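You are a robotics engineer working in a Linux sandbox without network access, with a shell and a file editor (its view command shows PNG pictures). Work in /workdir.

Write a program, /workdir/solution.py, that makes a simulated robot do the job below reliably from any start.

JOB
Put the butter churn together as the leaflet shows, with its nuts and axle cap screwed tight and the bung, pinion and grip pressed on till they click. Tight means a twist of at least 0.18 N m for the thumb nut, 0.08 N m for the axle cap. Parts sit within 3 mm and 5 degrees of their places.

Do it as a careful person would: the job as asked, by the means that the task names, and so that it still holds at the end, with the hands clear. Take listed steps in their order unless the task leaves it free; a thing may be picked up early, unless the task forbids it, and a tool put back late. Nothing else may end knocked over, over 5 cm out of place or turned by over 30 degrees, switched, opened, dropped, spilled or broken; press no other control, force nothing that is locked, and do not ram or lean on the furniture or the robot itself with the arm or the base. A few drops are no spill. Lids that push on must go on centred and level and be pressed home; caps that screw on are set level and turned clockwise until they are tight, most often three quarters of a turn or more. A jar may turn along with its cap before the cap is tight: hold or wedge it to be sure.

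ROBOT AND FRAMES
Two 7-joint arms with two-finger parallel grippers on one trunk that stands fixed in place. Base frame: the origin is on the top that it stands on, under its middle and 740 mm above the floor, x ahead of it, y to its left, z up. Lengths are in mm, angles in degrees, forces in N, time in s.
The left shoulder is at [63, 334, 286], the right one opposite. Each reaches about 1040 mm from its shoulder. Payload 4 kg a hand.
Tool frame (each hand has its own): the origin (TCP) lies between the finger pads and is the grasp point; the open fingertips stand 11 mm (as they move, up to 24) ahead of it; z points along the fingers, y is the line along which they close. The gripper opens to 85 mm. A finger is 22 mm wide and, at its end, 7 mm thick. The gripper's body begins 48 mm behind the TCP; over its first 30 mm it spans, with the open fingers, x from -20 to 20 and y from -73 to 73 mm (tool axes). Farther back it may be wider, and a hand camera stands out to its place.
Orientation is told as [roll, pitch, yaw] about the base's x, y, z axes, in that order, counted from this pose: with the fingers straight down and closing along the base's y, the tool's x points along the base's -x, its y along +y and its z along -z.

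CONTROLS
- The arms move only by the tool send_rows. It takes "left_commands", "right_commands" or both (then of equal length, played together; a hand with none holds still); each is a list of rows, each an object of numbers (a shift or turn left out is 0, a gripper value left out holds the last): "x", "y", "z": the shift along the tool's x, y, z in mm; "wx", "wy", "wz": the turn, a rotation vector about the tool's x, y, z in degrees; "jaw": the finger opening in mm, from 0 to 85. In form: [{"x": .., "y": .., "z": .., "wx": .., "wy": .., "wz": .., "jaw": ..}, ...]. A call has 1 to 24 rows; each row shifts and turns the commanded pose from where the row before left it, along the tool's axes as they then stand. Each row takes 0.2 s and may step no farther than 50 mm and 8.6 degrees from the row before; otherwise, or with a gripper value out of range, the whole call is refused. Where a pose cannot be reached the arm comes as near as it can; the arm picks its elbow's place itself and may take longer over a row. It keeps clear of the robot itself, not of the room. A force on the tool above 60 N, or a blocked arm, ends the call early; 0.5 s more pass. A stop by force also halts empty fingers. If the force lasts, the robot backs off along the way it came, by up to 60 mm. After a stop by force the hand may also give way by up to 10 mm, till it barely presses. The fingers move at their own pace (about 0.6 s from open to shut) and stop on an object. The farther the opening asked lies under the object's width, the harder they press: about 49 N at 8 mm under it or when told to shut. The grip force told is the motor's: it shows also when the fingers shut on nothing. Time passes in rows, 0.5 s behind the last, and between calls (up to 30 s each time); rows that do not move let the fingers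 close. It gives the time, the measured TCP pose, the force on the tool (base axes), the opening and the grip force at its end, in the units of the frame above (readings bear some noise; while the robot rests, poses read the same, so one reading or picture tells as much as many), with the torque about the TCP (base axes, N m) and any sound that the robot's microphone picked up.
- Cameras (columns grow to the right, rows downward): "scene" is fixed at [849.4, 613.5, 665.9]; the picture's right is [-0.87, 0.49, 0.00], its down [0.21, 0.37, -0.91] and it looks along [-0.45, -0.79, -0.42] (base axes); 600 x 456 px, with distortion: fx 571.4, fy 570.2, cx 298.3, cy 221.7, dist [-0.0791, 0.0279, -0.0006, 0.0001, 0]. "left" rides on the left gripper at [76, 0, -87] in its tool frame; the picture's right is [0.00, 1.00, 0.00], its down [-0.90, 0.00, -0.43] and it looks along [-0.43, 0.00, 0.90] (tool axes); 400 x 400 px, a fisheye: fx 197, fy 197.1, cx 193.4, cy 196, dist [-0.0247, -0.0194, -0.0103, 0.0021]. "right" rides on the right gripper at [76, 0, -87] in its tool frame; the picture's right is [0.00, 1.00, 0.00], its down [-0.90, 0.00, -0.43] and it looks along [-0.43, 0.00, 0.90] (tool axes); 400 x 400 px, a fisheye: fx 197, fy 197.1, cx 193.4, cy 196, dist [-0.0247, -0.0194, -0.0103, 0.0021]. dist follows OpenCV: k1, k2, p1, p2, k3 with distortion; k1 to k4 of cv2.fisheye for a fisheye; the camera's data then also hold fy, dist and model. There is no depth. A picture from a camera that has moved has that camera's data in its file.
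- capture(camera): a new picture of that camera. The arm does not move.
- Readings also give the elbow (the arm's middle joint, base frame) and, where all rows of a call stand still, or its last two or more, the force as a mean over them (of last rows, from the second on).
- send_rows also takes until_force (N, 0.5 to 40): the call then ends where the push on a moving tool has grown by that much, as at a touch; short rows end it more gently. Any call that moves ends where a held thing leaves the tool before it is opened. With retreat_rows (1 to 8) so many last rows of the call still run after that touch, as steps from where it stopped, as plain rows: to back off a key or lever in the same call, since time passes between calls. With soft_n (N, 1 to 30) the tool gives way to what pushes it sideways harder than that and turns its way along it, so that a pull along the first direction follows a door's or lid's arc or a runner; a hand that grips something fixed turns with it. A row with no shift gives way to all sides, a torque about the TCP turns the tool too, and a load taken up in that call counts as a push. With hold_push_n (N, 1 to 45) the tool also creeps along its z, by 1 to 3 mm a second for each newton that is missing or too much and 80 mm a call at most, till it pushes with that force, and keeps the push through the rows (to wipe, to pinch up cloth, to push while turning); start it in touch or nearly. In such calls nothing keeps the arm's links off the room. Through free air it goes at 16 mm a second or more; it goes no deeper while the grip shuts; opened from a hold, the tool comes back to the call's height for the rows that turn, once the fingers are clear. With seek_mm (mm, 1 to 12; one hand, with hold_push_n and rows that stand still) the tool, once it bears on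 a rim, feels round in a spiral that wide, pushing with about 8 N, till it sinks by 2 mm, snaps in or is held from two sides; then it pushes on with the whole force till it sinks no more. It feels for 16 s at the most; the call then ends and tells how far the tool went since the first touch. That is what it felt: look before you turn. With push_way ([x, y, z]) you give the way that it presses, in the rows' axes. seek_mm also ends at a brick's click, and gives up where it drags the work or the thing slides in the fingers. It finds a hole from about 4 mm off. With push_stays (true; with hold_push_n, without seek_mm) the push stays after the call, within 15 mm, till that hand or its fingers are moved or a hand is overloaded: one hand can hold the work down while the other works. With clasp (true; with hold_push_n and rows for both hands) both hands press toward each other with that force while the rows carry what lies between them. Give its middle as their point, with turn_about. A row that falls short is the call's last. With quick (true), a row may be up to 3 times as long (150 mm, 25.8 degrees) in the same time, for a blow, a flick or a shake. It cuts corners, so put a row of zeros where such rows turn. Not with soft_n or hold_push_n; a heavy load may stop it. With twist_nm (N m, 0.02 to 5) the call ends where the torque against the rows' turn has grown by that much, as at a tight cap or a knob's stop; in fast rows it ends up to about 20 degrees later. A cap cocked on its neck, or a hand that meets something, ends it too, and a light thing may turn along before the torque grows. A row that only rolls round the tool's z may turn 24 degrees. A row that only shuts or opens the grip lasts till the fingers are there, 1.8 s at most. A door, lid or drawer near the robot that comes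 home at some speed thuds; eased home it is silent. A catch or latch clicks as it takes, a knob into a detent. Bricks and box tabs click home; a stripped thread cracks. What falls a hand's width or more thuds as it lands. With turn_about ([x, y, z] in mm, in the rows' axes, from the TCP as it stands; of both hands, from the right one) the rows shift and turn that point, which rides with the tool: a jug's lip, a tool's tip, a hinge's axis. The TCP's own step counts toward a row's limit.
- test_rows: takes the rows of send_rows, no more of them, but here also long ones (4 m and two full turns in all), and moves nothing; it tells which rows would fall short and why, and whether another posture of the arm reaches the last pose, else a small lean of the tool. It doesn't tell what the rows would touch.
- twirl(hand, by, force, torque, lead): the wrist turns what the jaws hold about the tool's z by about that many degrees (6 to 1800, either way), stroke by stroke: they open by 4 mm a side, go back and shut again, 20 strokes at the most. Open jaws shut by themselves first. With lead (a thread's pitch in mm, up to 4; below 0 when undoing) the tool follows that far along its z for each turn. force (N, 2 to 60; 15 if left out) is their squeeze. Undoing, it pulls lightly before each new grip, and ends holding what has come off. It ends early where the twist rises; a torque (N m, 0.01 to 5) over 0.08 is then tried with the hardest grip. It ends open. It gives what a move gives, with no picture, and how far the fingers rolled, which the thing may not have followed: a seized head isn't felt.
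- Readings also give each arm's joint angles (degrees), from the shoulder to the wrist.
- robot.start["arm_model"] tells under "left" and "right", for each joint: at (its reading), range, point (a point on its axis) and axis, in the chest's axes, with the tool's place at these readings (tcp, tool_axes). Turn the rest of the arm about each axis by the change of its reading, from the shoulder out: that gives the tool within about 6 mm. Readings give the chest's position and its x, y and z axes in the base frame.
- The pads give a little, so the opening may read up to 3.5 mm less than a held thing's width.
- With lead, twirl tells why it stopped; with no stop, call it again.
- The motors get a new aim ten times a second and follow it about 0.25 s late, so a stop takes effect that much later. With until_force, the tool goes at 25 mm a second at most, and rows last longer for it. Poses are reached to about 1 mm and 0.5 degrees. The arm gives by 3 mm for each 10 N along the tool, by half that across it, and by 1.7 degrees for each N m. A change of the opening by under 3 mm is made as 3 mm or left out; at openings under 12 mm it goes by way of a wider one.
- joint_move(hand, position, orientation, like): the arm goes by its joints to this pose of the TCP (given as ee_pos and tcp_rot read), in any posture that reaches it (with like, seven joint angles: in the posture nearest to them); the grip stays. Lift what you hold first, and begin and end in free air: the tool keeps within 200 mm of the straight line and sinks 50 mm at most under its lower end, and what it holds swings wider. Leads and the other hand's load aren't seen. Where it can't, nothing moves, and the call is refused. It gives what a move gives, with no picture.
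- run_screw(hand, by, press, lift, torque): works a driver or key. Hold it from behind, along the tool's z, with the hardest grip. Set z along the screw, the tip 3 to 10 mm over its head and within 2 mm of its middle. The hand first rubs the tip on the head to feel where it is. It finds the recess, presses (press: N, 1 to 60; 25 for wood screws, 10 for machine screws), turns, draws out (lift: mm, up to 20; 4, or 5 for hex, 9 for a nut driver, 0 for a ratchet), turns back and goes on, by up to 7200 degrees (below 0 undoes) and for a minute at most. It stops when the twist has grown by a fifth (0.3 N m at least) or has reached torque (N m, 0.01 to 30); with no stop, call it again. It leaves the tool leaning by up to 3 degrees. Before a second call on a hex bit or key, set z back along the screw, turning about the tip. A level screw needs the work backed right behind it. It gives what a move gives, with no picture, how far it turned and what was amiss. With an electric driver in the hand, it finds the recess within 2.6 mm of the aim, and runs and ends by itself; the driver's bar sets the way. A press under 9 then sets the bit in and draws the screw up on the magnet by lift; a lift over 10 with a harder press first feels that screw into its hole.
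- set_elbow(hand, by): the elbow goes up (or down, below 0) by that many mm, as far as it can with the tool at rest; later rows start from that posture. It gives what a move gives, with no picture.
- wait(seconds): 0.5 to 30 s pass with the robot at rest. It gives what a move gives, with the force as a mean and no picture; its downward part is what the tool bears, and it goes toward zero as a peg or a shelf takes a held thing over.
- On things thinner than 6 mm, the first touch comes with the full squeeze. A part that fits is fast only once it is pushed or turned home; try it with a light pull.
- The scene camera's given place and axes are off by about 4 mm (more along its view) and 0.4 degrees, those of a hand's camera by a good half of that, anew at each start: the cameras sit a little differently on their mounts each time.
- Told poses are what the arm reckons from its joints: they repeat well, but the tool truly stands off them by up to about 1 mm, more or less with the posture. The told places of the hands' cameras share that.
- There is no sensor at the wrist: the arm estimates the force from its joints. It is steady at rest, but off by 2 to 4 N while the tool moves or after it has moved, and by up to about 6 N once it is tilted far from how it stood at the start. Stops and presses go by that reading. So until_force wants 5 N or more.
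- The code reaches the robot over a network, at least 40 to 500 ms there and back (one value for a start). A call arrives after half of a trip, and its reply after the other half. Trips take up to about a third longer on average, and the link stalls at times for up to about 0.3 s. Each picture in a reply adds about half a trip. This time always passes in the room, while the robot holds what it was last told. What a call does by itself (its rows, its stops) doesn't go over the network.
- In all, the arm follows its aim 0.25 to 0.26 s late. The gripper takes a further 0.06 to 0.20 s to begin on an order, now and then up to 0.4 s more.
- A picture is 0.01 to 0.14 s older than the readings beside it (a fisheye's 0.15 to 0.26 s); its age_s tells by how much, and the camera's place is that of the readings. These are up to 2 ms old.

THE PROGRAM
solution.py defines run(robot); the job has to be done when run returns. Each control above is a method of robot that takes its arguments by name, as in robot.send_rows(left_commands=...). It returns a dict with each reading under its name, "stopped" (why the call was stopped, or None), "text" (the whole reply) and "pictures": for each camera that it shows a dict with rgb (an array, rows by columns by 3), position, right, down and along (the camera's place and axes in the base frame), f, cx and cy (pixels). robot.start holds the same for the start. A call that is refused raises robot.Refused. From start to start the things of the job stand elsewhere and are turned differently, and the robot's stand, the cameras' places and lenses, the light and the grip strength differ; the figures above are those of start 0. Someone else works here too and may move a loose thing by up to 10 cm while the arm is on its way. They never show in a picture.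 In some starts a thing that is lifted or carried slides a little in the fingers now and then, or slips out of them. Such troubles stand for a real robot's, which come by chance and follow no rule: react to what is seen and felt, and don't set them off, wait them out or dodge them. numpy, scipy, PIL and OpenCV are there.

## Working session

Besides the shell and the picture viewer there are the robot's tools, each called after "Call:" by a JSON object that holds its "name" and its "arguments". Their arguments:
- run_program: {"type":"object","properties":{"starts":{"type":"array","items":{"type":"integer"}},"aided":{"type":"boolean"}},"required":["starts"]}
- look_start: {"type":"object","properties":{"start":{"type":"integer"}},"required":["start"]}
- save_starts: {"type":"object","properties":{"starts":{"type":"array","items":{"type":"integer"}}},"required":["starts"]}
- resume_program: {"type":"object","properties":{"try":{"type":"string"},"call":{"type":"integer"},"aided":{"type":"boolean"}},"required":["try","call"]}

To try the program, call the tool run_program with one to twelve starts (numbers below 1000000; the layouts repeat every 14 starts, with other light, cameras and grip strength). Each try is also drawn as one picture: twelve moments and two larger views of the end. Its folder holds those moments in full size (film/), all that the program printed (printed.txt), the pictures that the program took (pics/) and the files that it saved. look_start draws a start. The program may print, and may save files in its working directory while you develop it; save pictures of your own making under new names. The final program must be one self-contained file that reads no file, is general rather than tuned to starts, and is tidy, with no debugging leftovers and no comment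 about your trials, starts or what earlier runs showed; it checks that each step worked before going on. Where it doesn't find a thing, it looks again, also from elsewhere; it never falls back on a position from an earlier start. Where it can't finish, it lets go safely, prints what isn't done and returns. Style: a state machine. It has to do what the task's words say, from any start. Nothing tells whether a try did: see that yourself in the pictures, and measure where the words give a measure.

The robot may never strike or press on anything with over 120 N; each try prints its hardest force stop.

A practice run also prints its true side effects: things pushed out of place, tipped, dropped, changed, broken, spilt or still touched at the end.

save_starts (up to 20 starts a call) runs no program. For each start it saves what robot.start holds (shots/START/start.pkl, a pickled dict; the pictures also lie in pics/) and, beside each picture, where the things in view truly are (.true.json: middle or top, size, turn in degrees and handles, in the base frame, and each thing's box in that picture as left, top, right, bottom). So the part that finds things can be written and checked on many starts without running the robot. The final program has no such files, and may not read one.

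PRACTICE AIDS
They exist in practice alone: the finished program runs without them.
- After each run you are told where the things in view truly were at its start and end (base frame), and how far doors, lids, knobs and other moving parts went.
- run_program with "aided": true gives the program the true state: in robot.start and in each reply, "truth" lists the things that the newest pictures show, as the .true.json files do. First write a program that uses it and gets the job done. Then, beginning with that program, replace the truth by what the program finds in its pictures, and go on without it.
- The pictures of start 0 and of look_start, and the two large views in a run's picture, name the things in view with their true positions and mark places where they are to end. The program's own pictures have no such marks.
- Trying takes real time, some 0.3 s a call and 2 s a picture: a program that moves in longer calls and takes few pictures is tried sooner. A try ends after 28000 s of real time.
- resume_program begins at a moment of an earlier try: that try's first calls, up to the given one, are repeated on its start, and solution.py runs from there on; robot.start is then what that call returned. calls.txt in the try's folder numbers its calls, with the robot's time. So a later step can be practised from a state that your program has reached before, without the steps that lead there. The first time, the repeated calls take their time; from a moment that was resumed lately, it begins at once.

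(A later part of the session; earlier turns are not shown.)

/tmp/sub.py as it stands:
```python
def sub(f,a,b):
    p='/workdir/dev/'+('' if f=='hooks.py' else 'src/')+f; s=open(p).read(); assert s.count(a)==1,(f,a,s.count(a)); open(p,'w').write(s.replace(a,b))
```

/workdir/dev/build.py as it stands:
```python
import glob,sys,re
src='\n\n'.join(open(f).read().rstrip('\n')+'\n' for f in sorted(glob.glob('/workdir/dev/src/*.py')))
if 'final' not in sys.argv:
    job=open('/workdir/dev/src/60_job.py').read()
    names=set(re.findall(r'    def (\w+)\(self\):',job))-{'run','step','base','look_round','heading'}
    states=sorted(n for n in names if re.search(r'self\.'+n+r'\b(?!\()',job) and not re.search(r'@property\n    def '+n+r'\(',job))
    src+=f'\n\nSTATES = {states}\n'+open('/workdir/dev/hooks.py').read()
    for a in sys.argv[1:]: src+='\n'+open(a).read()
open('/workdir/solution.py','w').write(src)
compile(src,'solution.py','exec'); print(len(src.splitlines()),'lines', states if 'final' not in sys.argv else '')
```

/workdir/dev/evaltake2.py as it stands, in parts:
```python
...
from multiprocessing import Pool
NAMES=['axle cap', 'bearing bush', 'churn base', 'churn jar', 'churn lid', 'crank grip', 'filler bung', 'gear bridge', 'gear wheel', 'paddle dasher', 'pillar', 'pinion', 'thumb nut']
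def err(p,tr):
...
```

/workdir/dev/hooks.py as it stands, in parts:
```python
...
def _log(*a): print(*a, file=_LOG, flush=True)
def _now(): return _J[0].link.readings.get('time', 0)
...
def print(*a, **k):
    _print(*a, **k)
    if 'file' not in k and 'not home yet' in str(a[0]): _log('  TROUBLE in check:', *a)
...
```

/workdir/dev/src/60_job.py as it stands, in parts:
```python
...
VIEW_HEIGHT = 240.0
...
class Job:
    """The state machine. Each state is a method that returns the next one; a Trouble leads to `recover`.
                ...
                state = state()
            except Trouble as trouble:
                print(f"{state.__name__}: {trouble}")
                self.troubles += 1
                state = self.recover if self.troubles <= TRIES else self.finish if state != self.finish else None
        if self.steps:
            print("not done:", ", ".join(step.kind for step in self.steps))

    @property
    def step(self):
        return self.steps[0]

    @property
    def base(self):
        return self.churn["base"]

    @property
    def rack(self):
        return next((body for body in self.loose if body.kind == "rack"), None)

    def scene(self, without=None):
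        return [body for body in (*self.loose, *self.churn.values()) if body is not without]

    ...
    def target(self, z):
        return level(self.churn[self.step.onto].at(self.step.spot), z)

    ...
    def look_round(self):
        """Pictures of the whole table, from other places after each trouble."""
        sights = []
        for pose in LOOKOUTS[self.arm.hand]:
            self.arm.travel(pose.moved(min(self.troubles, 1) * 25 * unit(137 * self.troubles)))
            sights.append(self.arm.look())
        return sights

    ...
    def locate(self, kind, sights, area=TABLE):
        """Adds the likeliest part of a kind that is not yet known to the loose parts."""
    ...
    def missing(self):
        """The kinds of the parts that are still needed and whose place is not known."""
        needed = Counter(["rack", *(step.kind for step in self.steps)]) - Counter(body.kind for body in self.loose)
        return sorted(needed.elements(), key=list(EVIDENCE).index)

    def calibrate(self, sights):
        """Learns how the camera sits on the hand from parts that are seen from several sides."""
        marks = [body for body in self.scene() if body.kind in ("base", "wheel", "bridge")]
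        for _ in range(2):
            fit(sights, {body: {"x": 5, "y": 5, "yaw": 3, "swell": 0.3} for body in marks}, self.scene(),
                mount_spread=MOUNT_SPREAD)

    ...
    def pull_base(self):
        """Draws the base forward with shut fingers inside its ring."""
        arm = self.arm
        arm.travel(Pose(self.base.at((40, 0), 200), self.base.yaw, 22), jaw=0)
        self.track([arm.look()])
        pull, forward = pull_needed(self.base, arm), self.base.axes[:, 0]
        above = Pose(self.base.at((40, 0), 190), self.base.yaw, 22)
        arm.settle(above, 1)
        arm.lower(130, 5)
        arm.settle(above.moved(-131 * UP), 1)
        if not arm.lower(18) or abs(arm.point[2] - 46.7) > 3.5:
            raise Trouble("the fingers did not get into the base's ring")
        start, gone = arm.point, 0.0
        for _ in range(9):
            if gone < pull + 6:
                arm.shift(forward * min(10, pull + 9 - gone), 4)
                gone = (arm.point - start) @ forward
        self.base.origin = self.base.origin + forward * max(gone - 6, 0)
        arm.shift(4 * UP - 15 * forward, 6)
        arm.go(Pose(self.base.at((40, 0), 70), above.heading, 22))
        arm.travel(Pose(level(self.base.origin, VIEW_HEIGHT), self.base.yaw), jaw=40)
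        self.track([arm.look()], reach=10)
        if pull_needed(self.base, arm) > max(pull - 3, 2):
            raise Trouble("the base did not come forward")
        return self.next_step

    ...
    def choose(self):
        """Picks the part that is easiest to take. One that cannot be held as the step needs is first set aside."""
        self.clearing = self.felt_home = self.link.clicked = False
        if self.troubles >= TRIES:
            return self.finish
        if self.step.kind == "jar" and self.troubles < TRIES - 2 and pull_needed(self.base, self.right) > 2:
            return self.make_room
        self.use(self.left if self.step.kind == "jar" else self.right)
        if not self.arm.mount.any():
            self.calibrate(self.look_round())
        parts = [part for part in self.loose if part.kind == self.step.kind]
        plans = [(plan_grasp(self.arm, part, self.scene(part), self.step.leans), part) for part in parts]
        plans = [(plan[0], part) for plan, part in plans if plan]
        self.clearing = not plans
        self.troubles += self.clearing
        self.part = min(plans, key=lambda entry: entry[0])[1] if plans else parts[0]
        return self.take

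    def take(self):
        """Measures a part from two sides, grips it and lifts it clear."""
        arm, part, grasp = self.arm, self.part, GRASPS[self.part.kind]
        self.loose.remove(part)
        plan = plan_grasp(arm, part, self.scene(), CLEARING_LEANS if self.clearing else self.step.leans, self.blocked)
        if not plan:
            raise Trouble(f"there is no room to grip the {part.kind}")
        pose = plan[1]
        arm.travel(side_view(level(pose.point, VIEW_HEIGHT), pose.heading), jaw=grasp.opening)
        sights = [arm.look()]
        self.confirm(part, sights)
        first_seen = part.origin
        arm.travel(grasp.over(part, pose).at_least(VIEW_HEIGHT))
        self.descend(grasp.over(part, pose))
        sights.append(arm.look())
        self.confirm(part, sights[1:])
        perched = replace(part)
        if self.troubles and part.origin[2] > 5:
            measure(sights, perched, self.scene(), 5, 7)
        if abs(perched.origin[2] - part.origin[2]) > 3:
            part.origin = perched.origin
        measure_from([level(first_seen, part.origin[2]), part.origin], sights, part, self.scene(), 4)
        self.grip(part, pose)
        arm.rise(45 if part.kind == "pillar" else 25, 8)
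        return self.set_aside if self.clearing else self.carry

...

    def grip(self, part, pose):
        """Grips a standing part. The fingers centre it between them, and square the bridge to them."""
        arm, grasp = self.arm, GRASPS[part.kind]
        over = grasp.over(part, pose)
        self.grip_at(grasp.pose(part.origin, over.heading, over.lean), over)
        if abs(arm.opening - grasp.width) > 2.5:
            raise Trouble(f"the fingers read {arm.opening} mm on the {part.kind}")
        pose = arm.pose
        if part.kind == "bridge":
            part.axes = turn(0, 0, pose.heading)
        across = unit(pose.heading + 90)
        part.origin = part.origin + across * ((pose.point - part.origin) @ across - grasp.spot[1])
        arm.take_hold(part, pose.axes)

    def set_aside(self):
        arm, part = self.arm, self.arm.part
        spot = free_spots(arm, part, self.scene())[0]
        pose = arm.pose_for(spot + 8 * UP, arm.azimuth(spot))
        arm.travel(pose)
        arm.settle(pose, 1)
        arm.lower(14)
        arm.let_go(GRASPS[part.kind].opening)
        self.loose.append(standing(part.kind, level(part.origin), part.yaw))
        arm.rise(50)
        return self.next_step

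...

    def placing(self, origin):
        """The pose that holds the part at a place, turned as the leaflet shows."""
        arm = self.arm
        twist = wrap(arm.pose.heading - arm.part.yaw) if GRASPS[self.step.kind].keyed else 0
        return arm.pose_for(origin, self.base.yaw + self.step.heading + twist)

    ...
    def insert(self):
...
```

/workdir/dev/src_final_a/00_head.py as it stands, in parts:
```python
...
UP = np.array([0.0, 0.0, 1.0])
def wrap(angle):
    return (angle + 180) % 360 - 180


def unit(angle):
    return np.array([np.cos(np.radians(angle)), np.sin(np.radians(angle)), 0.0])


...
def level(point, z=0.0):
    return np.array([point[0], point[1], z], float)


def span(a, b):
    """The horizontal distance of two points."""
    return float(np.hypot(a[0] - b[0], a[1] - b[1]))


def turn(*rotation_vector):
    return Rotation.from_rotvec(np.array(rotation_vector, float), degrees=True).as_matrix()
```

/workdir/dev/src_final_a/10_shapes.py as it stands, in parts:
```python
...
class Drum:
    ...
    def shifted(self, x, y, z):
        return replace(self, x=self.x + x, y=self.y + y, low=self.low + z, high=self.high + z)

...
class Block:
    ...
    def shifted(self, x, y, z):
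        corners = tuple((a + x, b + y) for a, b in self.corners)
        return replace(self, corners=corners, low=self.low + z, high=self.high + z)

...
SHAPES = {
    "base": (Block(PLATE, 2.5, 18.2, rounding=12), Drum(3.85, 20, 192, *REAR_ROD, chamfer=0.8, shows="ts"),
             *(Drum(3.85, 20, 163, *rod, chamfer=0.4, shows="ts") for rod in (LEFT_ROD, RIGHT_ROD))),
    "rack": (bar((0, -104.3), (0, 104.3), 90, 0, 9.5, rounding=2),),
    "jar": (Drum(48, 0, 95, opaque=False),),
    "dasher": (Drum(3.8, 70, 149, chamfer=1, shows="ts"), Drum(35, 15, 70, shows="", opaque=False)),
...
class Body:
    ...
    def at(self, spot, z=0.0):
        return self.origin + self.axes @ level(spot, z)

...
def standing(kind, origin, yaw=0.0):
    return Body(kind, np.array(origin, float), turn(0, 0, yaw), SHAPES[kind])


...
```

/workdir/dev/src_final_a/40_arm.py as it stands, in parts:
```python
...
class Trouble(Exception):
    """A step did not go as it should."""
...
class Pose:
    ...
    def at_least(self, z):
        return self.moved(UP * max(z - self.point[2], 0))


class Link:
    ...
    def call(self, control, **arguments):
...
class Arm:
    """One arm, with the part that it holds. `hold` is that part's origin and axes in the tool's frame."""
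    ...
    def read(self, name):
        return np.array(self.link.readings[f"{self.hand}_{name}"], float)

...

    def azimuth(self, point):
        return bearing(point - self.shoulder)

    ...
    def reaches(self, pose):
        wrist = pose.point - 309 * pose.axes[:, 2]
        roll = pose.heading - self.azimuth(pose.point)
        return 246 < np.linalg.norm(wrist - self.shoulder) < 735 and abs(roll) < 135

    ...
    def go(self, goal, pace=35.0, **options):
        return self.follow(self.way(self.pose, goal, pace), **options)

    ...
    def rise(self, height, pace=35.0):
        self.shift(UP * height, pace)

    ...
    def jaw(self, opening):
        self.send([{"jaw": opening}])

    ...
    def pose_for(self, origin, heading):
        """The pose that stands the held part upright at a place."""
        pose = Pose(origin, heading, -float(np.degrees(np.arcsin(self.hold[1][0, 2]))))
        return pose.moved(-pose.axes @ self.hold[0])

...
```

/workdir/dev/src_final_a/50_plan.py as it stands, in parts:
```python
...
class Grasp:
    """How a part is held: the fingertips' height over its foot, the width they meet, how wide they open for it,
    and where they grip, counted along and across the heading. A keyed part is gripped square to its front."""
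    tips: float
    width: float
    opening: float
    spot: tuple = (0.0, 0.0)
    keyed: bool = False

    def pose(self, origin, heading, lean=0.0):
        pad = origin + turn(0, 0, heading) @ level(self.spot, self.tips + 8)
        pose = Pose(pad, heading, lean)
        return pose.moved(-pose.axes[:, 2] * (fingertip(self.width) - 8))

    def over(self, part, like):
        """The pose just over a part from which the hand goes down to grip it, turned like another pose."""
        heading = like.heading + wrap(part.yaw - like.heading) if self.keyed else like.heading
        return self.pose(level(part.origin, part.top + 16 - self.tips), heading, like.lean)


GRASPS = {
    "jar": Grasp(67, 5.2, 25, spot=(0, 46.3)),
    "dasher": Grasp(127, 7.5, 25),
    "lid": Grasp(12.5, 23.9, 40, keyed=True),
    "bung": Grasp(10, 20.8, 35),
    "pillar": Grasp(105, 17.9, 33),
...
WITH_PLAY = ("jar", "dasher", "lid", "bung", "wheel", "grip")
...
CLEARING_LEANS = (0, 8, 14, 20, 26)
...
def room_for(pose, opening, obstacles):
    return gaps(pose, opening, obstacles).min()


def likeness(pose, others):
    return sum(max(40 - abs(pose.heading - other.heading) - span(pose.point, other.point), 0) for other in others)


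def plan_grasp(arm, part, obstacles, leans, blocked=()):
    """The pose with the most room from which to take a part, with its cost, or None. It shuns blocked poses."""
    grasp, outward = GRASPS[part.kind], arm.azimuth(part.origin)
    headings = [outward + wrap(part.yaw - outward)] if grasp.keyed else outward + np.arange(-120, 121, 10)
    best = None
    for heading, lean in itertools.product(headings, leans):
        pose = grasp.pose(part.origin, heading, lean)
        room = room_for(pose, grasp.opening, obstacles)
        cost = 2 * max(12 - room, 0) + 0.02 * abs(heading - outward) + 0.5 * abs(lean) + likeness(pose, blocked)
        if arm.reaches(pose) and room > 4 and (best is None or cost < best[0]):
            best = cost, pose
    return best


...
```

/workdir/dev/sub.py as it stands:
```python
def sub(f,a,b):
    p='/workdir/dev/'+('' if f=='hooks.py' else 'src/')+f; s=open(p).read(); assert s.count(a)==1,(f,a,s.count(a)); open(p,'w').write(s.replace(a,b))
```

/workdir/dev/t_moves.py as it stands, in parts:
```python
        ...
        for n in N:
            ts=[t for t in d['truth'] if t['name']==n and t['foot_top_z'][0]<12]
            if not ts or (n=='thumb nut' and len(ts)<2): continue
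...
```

View /workdir/pics/m.png

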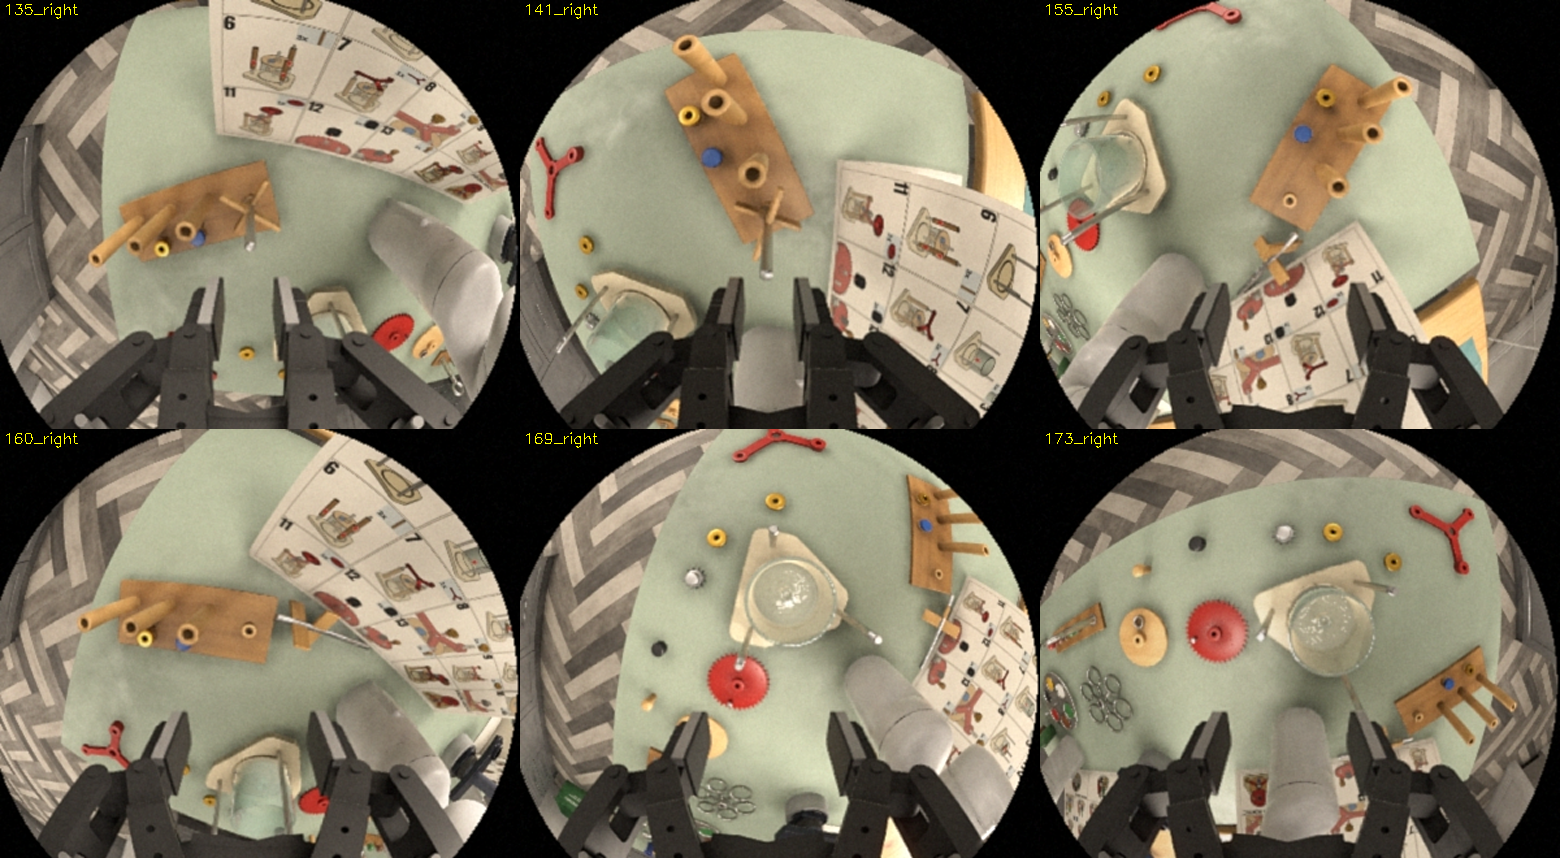

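```bash
cd /workdir; cat > /tmp/e.py <<'EOF'
import sys; sys.path.insert(0,'/workdir/dev')
from sub import sub
sub('50_plan.py','''    and where they grip, counted along and across the heading. A keyed part is gripped square to its front."""''',
'''    and where they grip, counted along and across the heading. A keyed part is gripped at a set twist to its front."""''')
sub('50_plan.py','''    keyed: bool = False

''','''    keyed: bool = False
    twist: float = 0.0

    def heading(self, part, near):
        return near + wrap(part.yaw + self.twist - near) if self.keyed else near

''')
sub('50_plan.py','''        heading = like.heading + wrap(part.yaw - like.heading) if self.keyed else like.heading
        return self.pose(level(part.origin, part.top + 16 - self.tips), heading, like.lean)
''','''        return self.pose(level(part.origin, part.top + 16 - self.tips), self.heading(part, like.heading), like.lean)
''')
sub('50_plan.py','''def plan_grasp(arm, part, obstacles, leans, blocked=()):
    """The pose with the most room from which to take a part, with its cost, or None. It shuns blocked poses."""
    grasp, outward = GRASPS[part.kind], arm.azimuth(part.origin)
    headings = [outward + wrap(part.yaw - outward)] if grasp.keyed else outward + np.arange(-120, 121, 10)
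    best = None
    for heading, lean in itertools.product(headings, leans):
        pose = grasp.pose(part.origin, heading, lean)
        room = room_for(pose, grasp.opening, obstacles)
        cost = 2 * max(12 - room, 0) + 0.02 * abs(heading - outward) + 0.5 * abs(lean) + likeness(pose, blocked)
        if arm.reaches(pose) and room > 4 and (best is None or cost < best[0]):
            best = cost, pose
    return best
''','''def any_grasps(kind):
    """All ways to hold a part that is only to be set aside."""
    grasp = GRASPS[kind]
    if kind == "bridge":
        return [replace(grasp, twist=twist, spot=(along if twist % 120 else -along, 0))
                for twist in range(0, 360, 60) for along in (30, 41)]
    return [grasp, replace(grasp, twist=180)] if grasp.keyed else [grasp]


def plan_grasp(arm, part, obstacles, grasps, leans, blocked=()):
    """The way with the most room to take a part, as (cost, pose, grasp), or None. It shuns blocked poses."""
    outward, best = arm.azimuth(part.origin), None
    for grasp, lean in itertools.product(grasps, leans):
        for roll in (0,) if grasp.keyed else range(-120, 121, 10):
            pose = grasp.pose(part.origin, grasp.heading(part, outward + roll), lean)
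            room = room_for(pose, grasp.opening, obstacles)
            cost = 2 * max(12 - room, 0) + 0.02 * abs(pose.heading - outward) + 0.5 * abs(lean)
            cost += likeness(pose, blocked) + 3 * (grasp != GRASPS[part.kind])
            if arm.reaches(pose) and room > 4 and (best is None or cost < best[0]):
                best = cost, pose, grasp
    return best
''')
sub('60_job.py','''        plans = [(plan_grasp(self.arm, part, self.scene(part), self.step.leans), part) for part in parts]
        plans = [(plan[0], part) for plan, part in plans if plan]
''','''        plans = [plan_grasp(self.arm, part, self.scene(part), [GRASPS[part.kind]], self.step.leans) for part in parts]
        plans = [(plan[0], part) for plan, part in zip(plans, parts) if plan]
''')
sub('60_job.py','''        arm, part, grasp = self.arm, self.part, GRASPS[self.part.kind]
        self.loose.remove(part)
        plan = plan_grasp(arm, part, self.scene(), CLEARING_LEANS if self.clearing else self.step.leans, self.blocked)
        if not plan:
            raise Trouble(f"there is no room to grip the {part.kind}")
        pose = plan[1]
''','''        arm, part = self.arm, self.part
        self.loose.remove(part)
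        ways = (any_grasps(part.kind), CLEARING_LEANS) if self.clearing else ([GRASPS[part.kind]], self.step.leans)
        plan = plan_grasp(arm, part, self.scene(), *ways, self.blocked)
        if not plan:
            raise Trouble(f"there is no room to grip the {part.kind}")
        _, pose, grasp = plan
''')
sub('60_job.py','''        self.grip(part, pose)
        arm.rise(45''','''        self.grip(part, pose, grasp)
        arm.rise(45''')
sub('60_job.py','''    def grip(self, part, pose):
        """Grips a standing part. The fingers centre it between them, and square the bridge to them."""
        arm, grasp = self.arm, GRASPS[part.kind]
        over = grasp.over(part, pose)
''','''    def grip(self, part, pose, grasp):
        """Grips a standing part. The fingers centre it between them, and square the bridge to them."""
        arm, over = self.arm, grasp.over(part, pose)
''')
sub('60_job.py','part.axes = turn(0, 0, pose.heading)','part.axes = turn(0, 0, pose.heading - grasp.twist)')
sub('60_job.py','''        self.grip(part, pose)
        return self.insert''','''        self.grip(part, pose, grasp)
        return self.insert''')
sub('60_job.py','''        pose = arm.pose_for(spot + 8 * UP, arm.azimuth(spot))
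''','''        pose = arm.pose_for(spot + 8 * UP, arm.azimuth(spot) + np.clip(arm.twist, -110, 110))
''')
sub('60_job.py','''        arm = self.arm
        twist = wrap(arm.pose.heading - arm.part.yaw) if GRASPS[self.step.kind].keyed else 0
        return arm.pose_for(origin, self.base.yaw + self.step.heading + twist)
''','''        return self.arm.pose_for(origin, self.base.yaw + self.step.heading + self.arm.twist)
''')
sub('60_job.py','''    def placing(self, origin):''','''    def placing(self, origin):''')
sub('40_arm.py','''    def azimuth(self, point):''','''    @property
    def twist(self):
        """How far the hand is turned from the front of the part that it holds, if that has a front."""
        return wrap(self.pose.heading - self.part.yaw) if GRASPS[self.part.kind].keyed else 0.0

    def azimuth(self, point):''')
EOF
python3 /tmp/e.py; for f in $(grep -l "slipped" runs/0{18,22,28,29,30}_*/log.txt); do python3 - $f <<'EOF'
import sys,re
L=open(sys.argv[1]).read().split('\n')
for i,l in enumerate(L):
    if 'slipped' in l and 'TROUBLE' in l:
        calls=[x for x in L[max(0,i-8):i] if x.startswith('      . ')]
        tr=[x for x in L[i:i+40] if 'TRUTH' in x][:1]
        print(sys.argv[1][5:16],l.strip()[11:40],'|',' || '.join(re.sub(r' h.*?(?=w\d)',' ',c[8:])[:60] for c in calls[-2:]),'|',tr[0][10:90] if tr else '')
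EOF
done
```

```text
022_start30 carry: the pillar slipped out | 535.7 send_6  [  54.5 -701.5  184.6] w18.0 || 538.4 send_20  [ 134.  -645.9  344.7] w0.0 heard: thud stopp | pillar [94.0, -641.0, 67.0] [9.0, 124.0] yaw 89.0 tilt 28
022_start40 take: the wheel slipped out o | 2135.6 send_1  [ 211.1 -177.3   34.7] w22.0 || 2136.9 send_4  [ 211.  -178.1   59.8] w0.0 stopped in row 4  | gear wheel [210.0, -178.0, 12.0] [0.0, 24.0] yaw 138.0 tilt 0
022_start40 take: the wheel slipped out o | 2417.0 send_1  [ 212.  -178.5   35.4] w22.0 || 2418.6 send_4  [ 211.8 -178.6   60.8] w0.0 stopped in row 4  | gear wheel [211.0, -179.0, 12.0] [0.0, 24.0] yaw 135.0 tilt 0
022_start40 take: the wheel slipped out o | 3305.4 send_1  [ 211.5 -177.8   34.4] w22.0 || 3306.7 send_4  [ 211.3 -178.3   60.1] w0.0 stopped in row 4  | gear wheel [211.0, -180.0, 12.0] [0.0, 24.0] yaw 135.0 tilt 0
022_start40 set_aside: the wheel slipped  | 3446.8 send_4  [ 209.9 -177.7   60.9] w22.0 || 3448.3 send_7  [ 210.3 -178.   178. ] w0.0 stopped in row 4  | gear wheel [208.0, -178.0, 12.0] [0.0, 24.0] yaw 135.0 tilt 0
022_start40 set_aside: the wheel slipped  | 4490.3 send_4  [ 211.2 -176.5   59.6] w22.0 || 4492.5 send_7  [ 211.1 -177.9  250.1] w0.0 heard: thud stopp | gear wheel [207.0, -178.0, 12.0] [0.0, 24.0] yaw 135.0 tilt 0
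029_start45 take: the nut slipped out of  | 982.8 send_1  [ 386.6 -501.3   28.1] w28.0 || 984.4 send_4  [ 385.9 -501.3   53.1] w0.0 stopped in row 4 ( | thumb nut [288.0, -330.0, 157.0] [150.0, 164.0] yaw 55.0 tilt 0
029_start47 carry: the bush slipped out o | 800.5 send_4  [ 107.5 -689.8   73. ] w22.0 || 802.4 send_19  [ 107.9 -689.8  215.1] w0.0 heard: thud stopp | bearing bush [187.0, -612.0, 9.0] [-8.0, 27.0] yaw -121.0 tilt 69
029_start47 stand_up: the bush slipped ou | 931.2 send_4  [ 196.2 -615.1   54.6] w22.0 || 933.5 send_24  [ 196.8 -614.8  189.1] w0.0 heard: thud stopp | 
029_start51 take: the pillar slipped out  | 427.6 send_1  [  59.2 -713.9  141.6] w17.5 || 428.8 send_6  [  58.8 -713.5  174.4] w0.0 stopped in row 5 ( | pillar [59.0, -710.0, 70.0] [10.0, 130.0] yaw 90.0 tilt 0
029_start52 carry: the nut slipped out of | 643.9 send_4  [ 356.7 -488.    53.6] w28.1 || 645.4 send_13  [ 356.9 -487.9  180.3] w0.0 stopped in row 5  | thumb nut [422.0, -443.0, 7.0] [0.0, 14.0] yaw 120.0 tilt 0
029_start52 take: the nut slipped out of  | 927.7 send_1  [ 421.5 -443.    28.2] w27.1 || 929.4 send_4  [ 420.9 -442.7   53.3] w0.0 stopped in row 4 ( | thumb nut [422.0, -443.0, 7.0] [0.0, 14.0] yaw 118.0 tilt 0
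029_start52 take: the nut slipped out of  | 1281.2 send_1  [ 420.8 -441.9   28.2] w26.9 || 1282.9 send_4  [ 420.8 -441.6   53.1] w0.0 stopped in row 4  | thumb nut [421.0, -442.0, 7.0] [0.0, 14.0] yaw 121.0 tilt 0
029_start52 carry: the wheel slipped out  | 1701.6 send_4  [ 293.9 -229.8   60.8] w22.1 || 1703.6 send_14  [ 288.6 -259.9  250. ] w0.0 heard: thud stop | gear wheel [295.0, -233.0, 12.0] [0.0, 24.0] yaw 90.0 tilt 0
030_start26 carry: the lid slipped out of | 296.4 send_4  [ 270.1 -105.5   62.3] w24.1 || 297.9 send_17  [ 270.3 -104.9  172.7] w0.0 stopped in row 4  | churn lid [278.0, -108.0, 13.0] [0.0, 25.0] yaw 105.0 tilt 0
030_start40 carry: the dasher slipped out | 201.4 send_4  [ 123.3 -554.1  187.4] w8.0 || 202.7 send_17  [ 123.3 -553.4  298.5] w0.0 stopped in row 4  | paddle dasher [123.0, -554.0, 85.0] [10.0, 159.0] yaw 132.0 tilt 0
030_start45 carry: the nut slipped out of | 967.2 send_4  [ 386.1 -502.    53.2] w28.0 || 968.6 send_10  [ 386.3 -502.2  170.9] w0.0 stopped in row 4  | 
030_start57 carry: the bridge slipped out | 713.9 send_4  [ 346.2 -649.7   52.1] w16.1 || 715.3 send_16  [ 346.  -650.1  153.1] w0.0 stopped in row 4  | gear bridge [360.0, -648.0, 10.0] [0.0, 19.0] yaw 95.0 tilt 0
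030_start58 set_aside: the pinion slipped | 1240.0 send_4  [ 353.5 -362.3   60.9] w19.5 || 1241.4 send_9  [ 352.9 -362.   164.5] w0.0 stopped in row 4  | pinion [344.0, -370.0, 12.0] [0.0, 23.0] yaw 105.0 tilt 0
```

```bash
cd /workdir; cat dev/lidtest.py; cat dev/S dev/D; grep -n "capture" runs/033_start65/calls.txt | sed -n '64,76p' | tr '\n' ';'
```

```text
def run(robot):
    j = _J[0] = Job(robot); arm = j.arm = j.right
    j.link.call('wait', seconds=0.5)
    arm.mount[:] = [-0.228, -0.129, 2.421, -0.085, 0.123, -0.33]
    for k, o, y in [('rack', [102.83, -630.63, 0.0], -23.62), ('base', [268.71, -426.79, 0.0], 3.97), ('jar', [268.62, -427.62, 20.0], 3.91), ('dasher', [269.03, -427.13, 26.0], 4.12), ('lid', [269.0, -426.85, 109.0], -3.01), ('bung', [298.48, -426.62, 122.0], 3.93), ('wheel', [203.73, -431.95, 159.0], 6.34)]:
        b = standing(k, o, y)
        if k == 'rack': j.loose.append(b)
        else: j.churn[k] = b
    for s in LEAFLET:
        if s.kind not in WITH_PLAY: j.base.solids += tuple(x.shifted(*s.spot, s.home) for x in SHAPES[s.kind])
    j.churn['grip'] = standing('grip', j.base.at(CRANK, 167)); j.steps = []
    def tell(tag):
        T = robot.capture(camera='scene')['truth']
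        _log('TELL', tag, [(t['name'].split()[-1], t['centre'], t['yaw'], t['tilt']) for t in T if t['name'].split()[-1] in ('base', 'lid', 'bung', 'jar', 'wheel')])
    j.survey = j.review
    try:
        tell('start'); j.run(); tell('fixed')
        for a in (6, -8, 10, -12):
            j.troubles = 0; bung = j.part = j.churn['bung']; g = BUNG_UNDER_BRIDGE
            pose = g.pose(bung.origin, j.base.yaw); over = pose.moved(40 * UP)
            arm.travel(over, jaw=g.opening); j.grip_at(pose, over)
            arm.settle(g.pose(level(j.base.origin + 30 * unit(j.base.yaw + a), bung.origin[2]), j.base.yaw + a))
            arm.let_go(g.opening); arm.rise(40, 10); j.part = None
            tell(f'skewed {a}'); j.run(); tell('fixed')
    finally:
        _pk.dump(_REC, open('data.pkl', 'wb'))
#!/bin/bash
# dev/S run_start [grep pattern]: state-level log
d=$(ls -d /workdir/runs/${1:-}* | tail -1); grep -v '^      \.' $d/log.txt | sed 's/  */ /g; s/\[ /[/g; s/ \]/]/g'
#!/bin/bash
# dev/D run_start 'from regex' 'to regex': detailed log between two state lines
d=$(ls -d /workdir/runs/${1:-}* | tail -1); sed -n "/$2/,/$3/p" $d/log.txt | sed 's/  */ /g; s/\[ /[/g; s/ \]/]/g; s/send_//; s/(right hand): //; s/stopped in row/@/; s/until_force/uf/; s/hold_push_n/push/' | tr -d "'{}" | cut -c1-${4:-150}
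440:440 739.9 s capture;444:444 744.4 s capture;448:448 749.3 s capture;452:452 754.4 s capture;456:456 759.5 s capture;460:460 764.3 s capture;466:466 776.6 s capture;470:470 783.1 s capture;474:474 787.6 s capture;478:478 792.5 s capture;482:482 797.6 s capture;486:486 802.7 s capture;490:490 807.4 s capture;
```

```bash
cd /workdir; cat > dev/midjob.py <<'EOF'

def run(robot):
    j = _J[0] = Job(robot); arm = j.arm = j.right
    j.link.call('wait', seconds=0.5)
    try:
        arm.jaw(60); arm.go(arm.pose.at_least(VIEW_HEIGHT), 20)
        T = [t for t in robot.capture(camera='scene')['truth'] if t['name'] in _NAMES]
        t = next(t for t in T if t['name'] == 'churn base'); a = t['yaw'] - 90
        j.churn['base'] = standing('base', level(t['centre']) + 10.4 * unit(a), a)
        while j.steps and any(t['name'].split()[-1] == j.step.kind and span(t['centre'], j.target(0)) < 20 and abs(t['foot_top_z'][0] - j.step.home) < 2.5 for t in T):
            s = j.steps.pop(0)
            if s.kind in WITH_PLAY: j.churn[s.kind] = standing(s.kind, level(j.churn[s.onto].at(s.spot), s.home), a)
            else: j.base.solids += tuple(x.shifted(*s.spot, s.home) for x in SHAPES[s.kind])
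        _log('STEPS', [s.kind for s in j.steps])
        S = j.look_round()
        for k in ('wheel', 'bridge'):
            if k in j.missing(): j.locate(k, S)
        j.calibrate(S)
        for k in j.missing(): j.locate(k, S)
        j.steps = j.steps[:_HOW_MANY]
        j.survey = j.next_step; j.review = j.finish
        j.run()
    finally:
        _log('END', _now(), 'left', len(j.steps)); _pk.dump(_REC, open('data.pkl', 'wb'))
_HOW_MANY = 1
EOF
python3 dev/build.py dev/midjob.py
```

```text
1839 lines ['aim', 'carry', 'check', 'choose', 'find', 'finish', 'insert', 'inspect', 'make_room', 'next_step', 'pick_up', 'press', 'press_on_top', 'pull_base', 'recover', 'regrip', 'release', 'review', 'screw', 'set_aside', 'stand_up', 'survey', 'take', 'thread_jar', 'turn_lid']
```

Call:
{"name": "resume_program", "arguments": {"try": "033_start65", "call": 440, "aided": true}}

```text
start 65: the program ran to its end; ended at 883 s after 83 calls; force stops 0; side effects: none; picture: runs/035_start65/film.png
truly, at the start (base frame, mm): churn base middle [210.0, -395.0, 96.0], turned 90.0 degrees; churn jar middle [83.0, -196.0, 48.0], turned 72.0 degrees; paddle dasher middle [102.0, -560.0, 85.0], turned 124.0 degrees; churn lid middle [261.0, -102.0, 13.0], turned 108.0 degrees; pillar middle [59.0, -711.0, 70.0], turned 79.0 degrees; pillar middle [69.0, -659.0, 70.0], turned 79.0 degrees; pillar middle [78.0, -608.0, 70.0], turned 79.0 degrees; gear bridge middle [303.0, -646.0, 10.0], turned 89.0 degrees; bearing bush middle [105.0, -693.0, 20.0], turned 79.0 degrees; gear wheel middle [300.0, -240.0, 12.0], turned 89.0 degrees; filler bung middle [115.0, -642.0, 20.0], turned 79.0 degrees; thumb nut middle [239.0, -524.0, 7.0], turned 125.0 degrees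; thumb nut middle [350.0, -413.0, 7.0], turned 57.0 degrees; pinion middle [332.0, -330.0, 12.0], turned 90.0 degrees; axle cap middle [386.0, -269.0, 10.0], turned 125.0 degrees; crank grip middle [382.0, -177.0, 20.0], turned 86.0 degrees
truly, at the end (base frame, mm): churn base middle [233.0, -395.0, 96.0], turned 90.0 degrees; churn jar middle [244.0, -395.0, 68.0], turned 137.0 degrees; paddle dasher middle [244.0, -394.0, 101.0], turned -160.0 degrees; churn lid middle [244.0, -394.0, 122.0], turned 90.0 degrees; pillar middle [178.0, -394.0, 80.0], turned 170.0 degrees; pillar middle [280.0, -456.0, 80.0], turned 177.0 degrees; pillar middle [279.0, -332.0, 80.0], turned 165.0 degrees; gear bridge middle [228.0, -395.0, 150.0], turned 90.0 degrees; bearing bush middle [105.0, -693.0, 20.0], turned 79.0 degrees; gear wheel middle [300.0, -240.0, 12.0], turned 89.0 degrees; filler bung middle [274.0, -394.0, 131.0], turned 110.0 degrees; thumb nut middle [215.0, -495.0, 7.0], turned -45.0 degrees; thumb nut middle [350.0, -413.0, 7.0], turned 57.0 degrees; pinion middle [391.0, -330.0, 12.0], turned 90.0 degrees; axle cap middle [386.0, -269.0, 10.0], turned 125.0 degrees; crank grip middle [382.0, -177.0, 20.0], turned 86.0 degrees
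```

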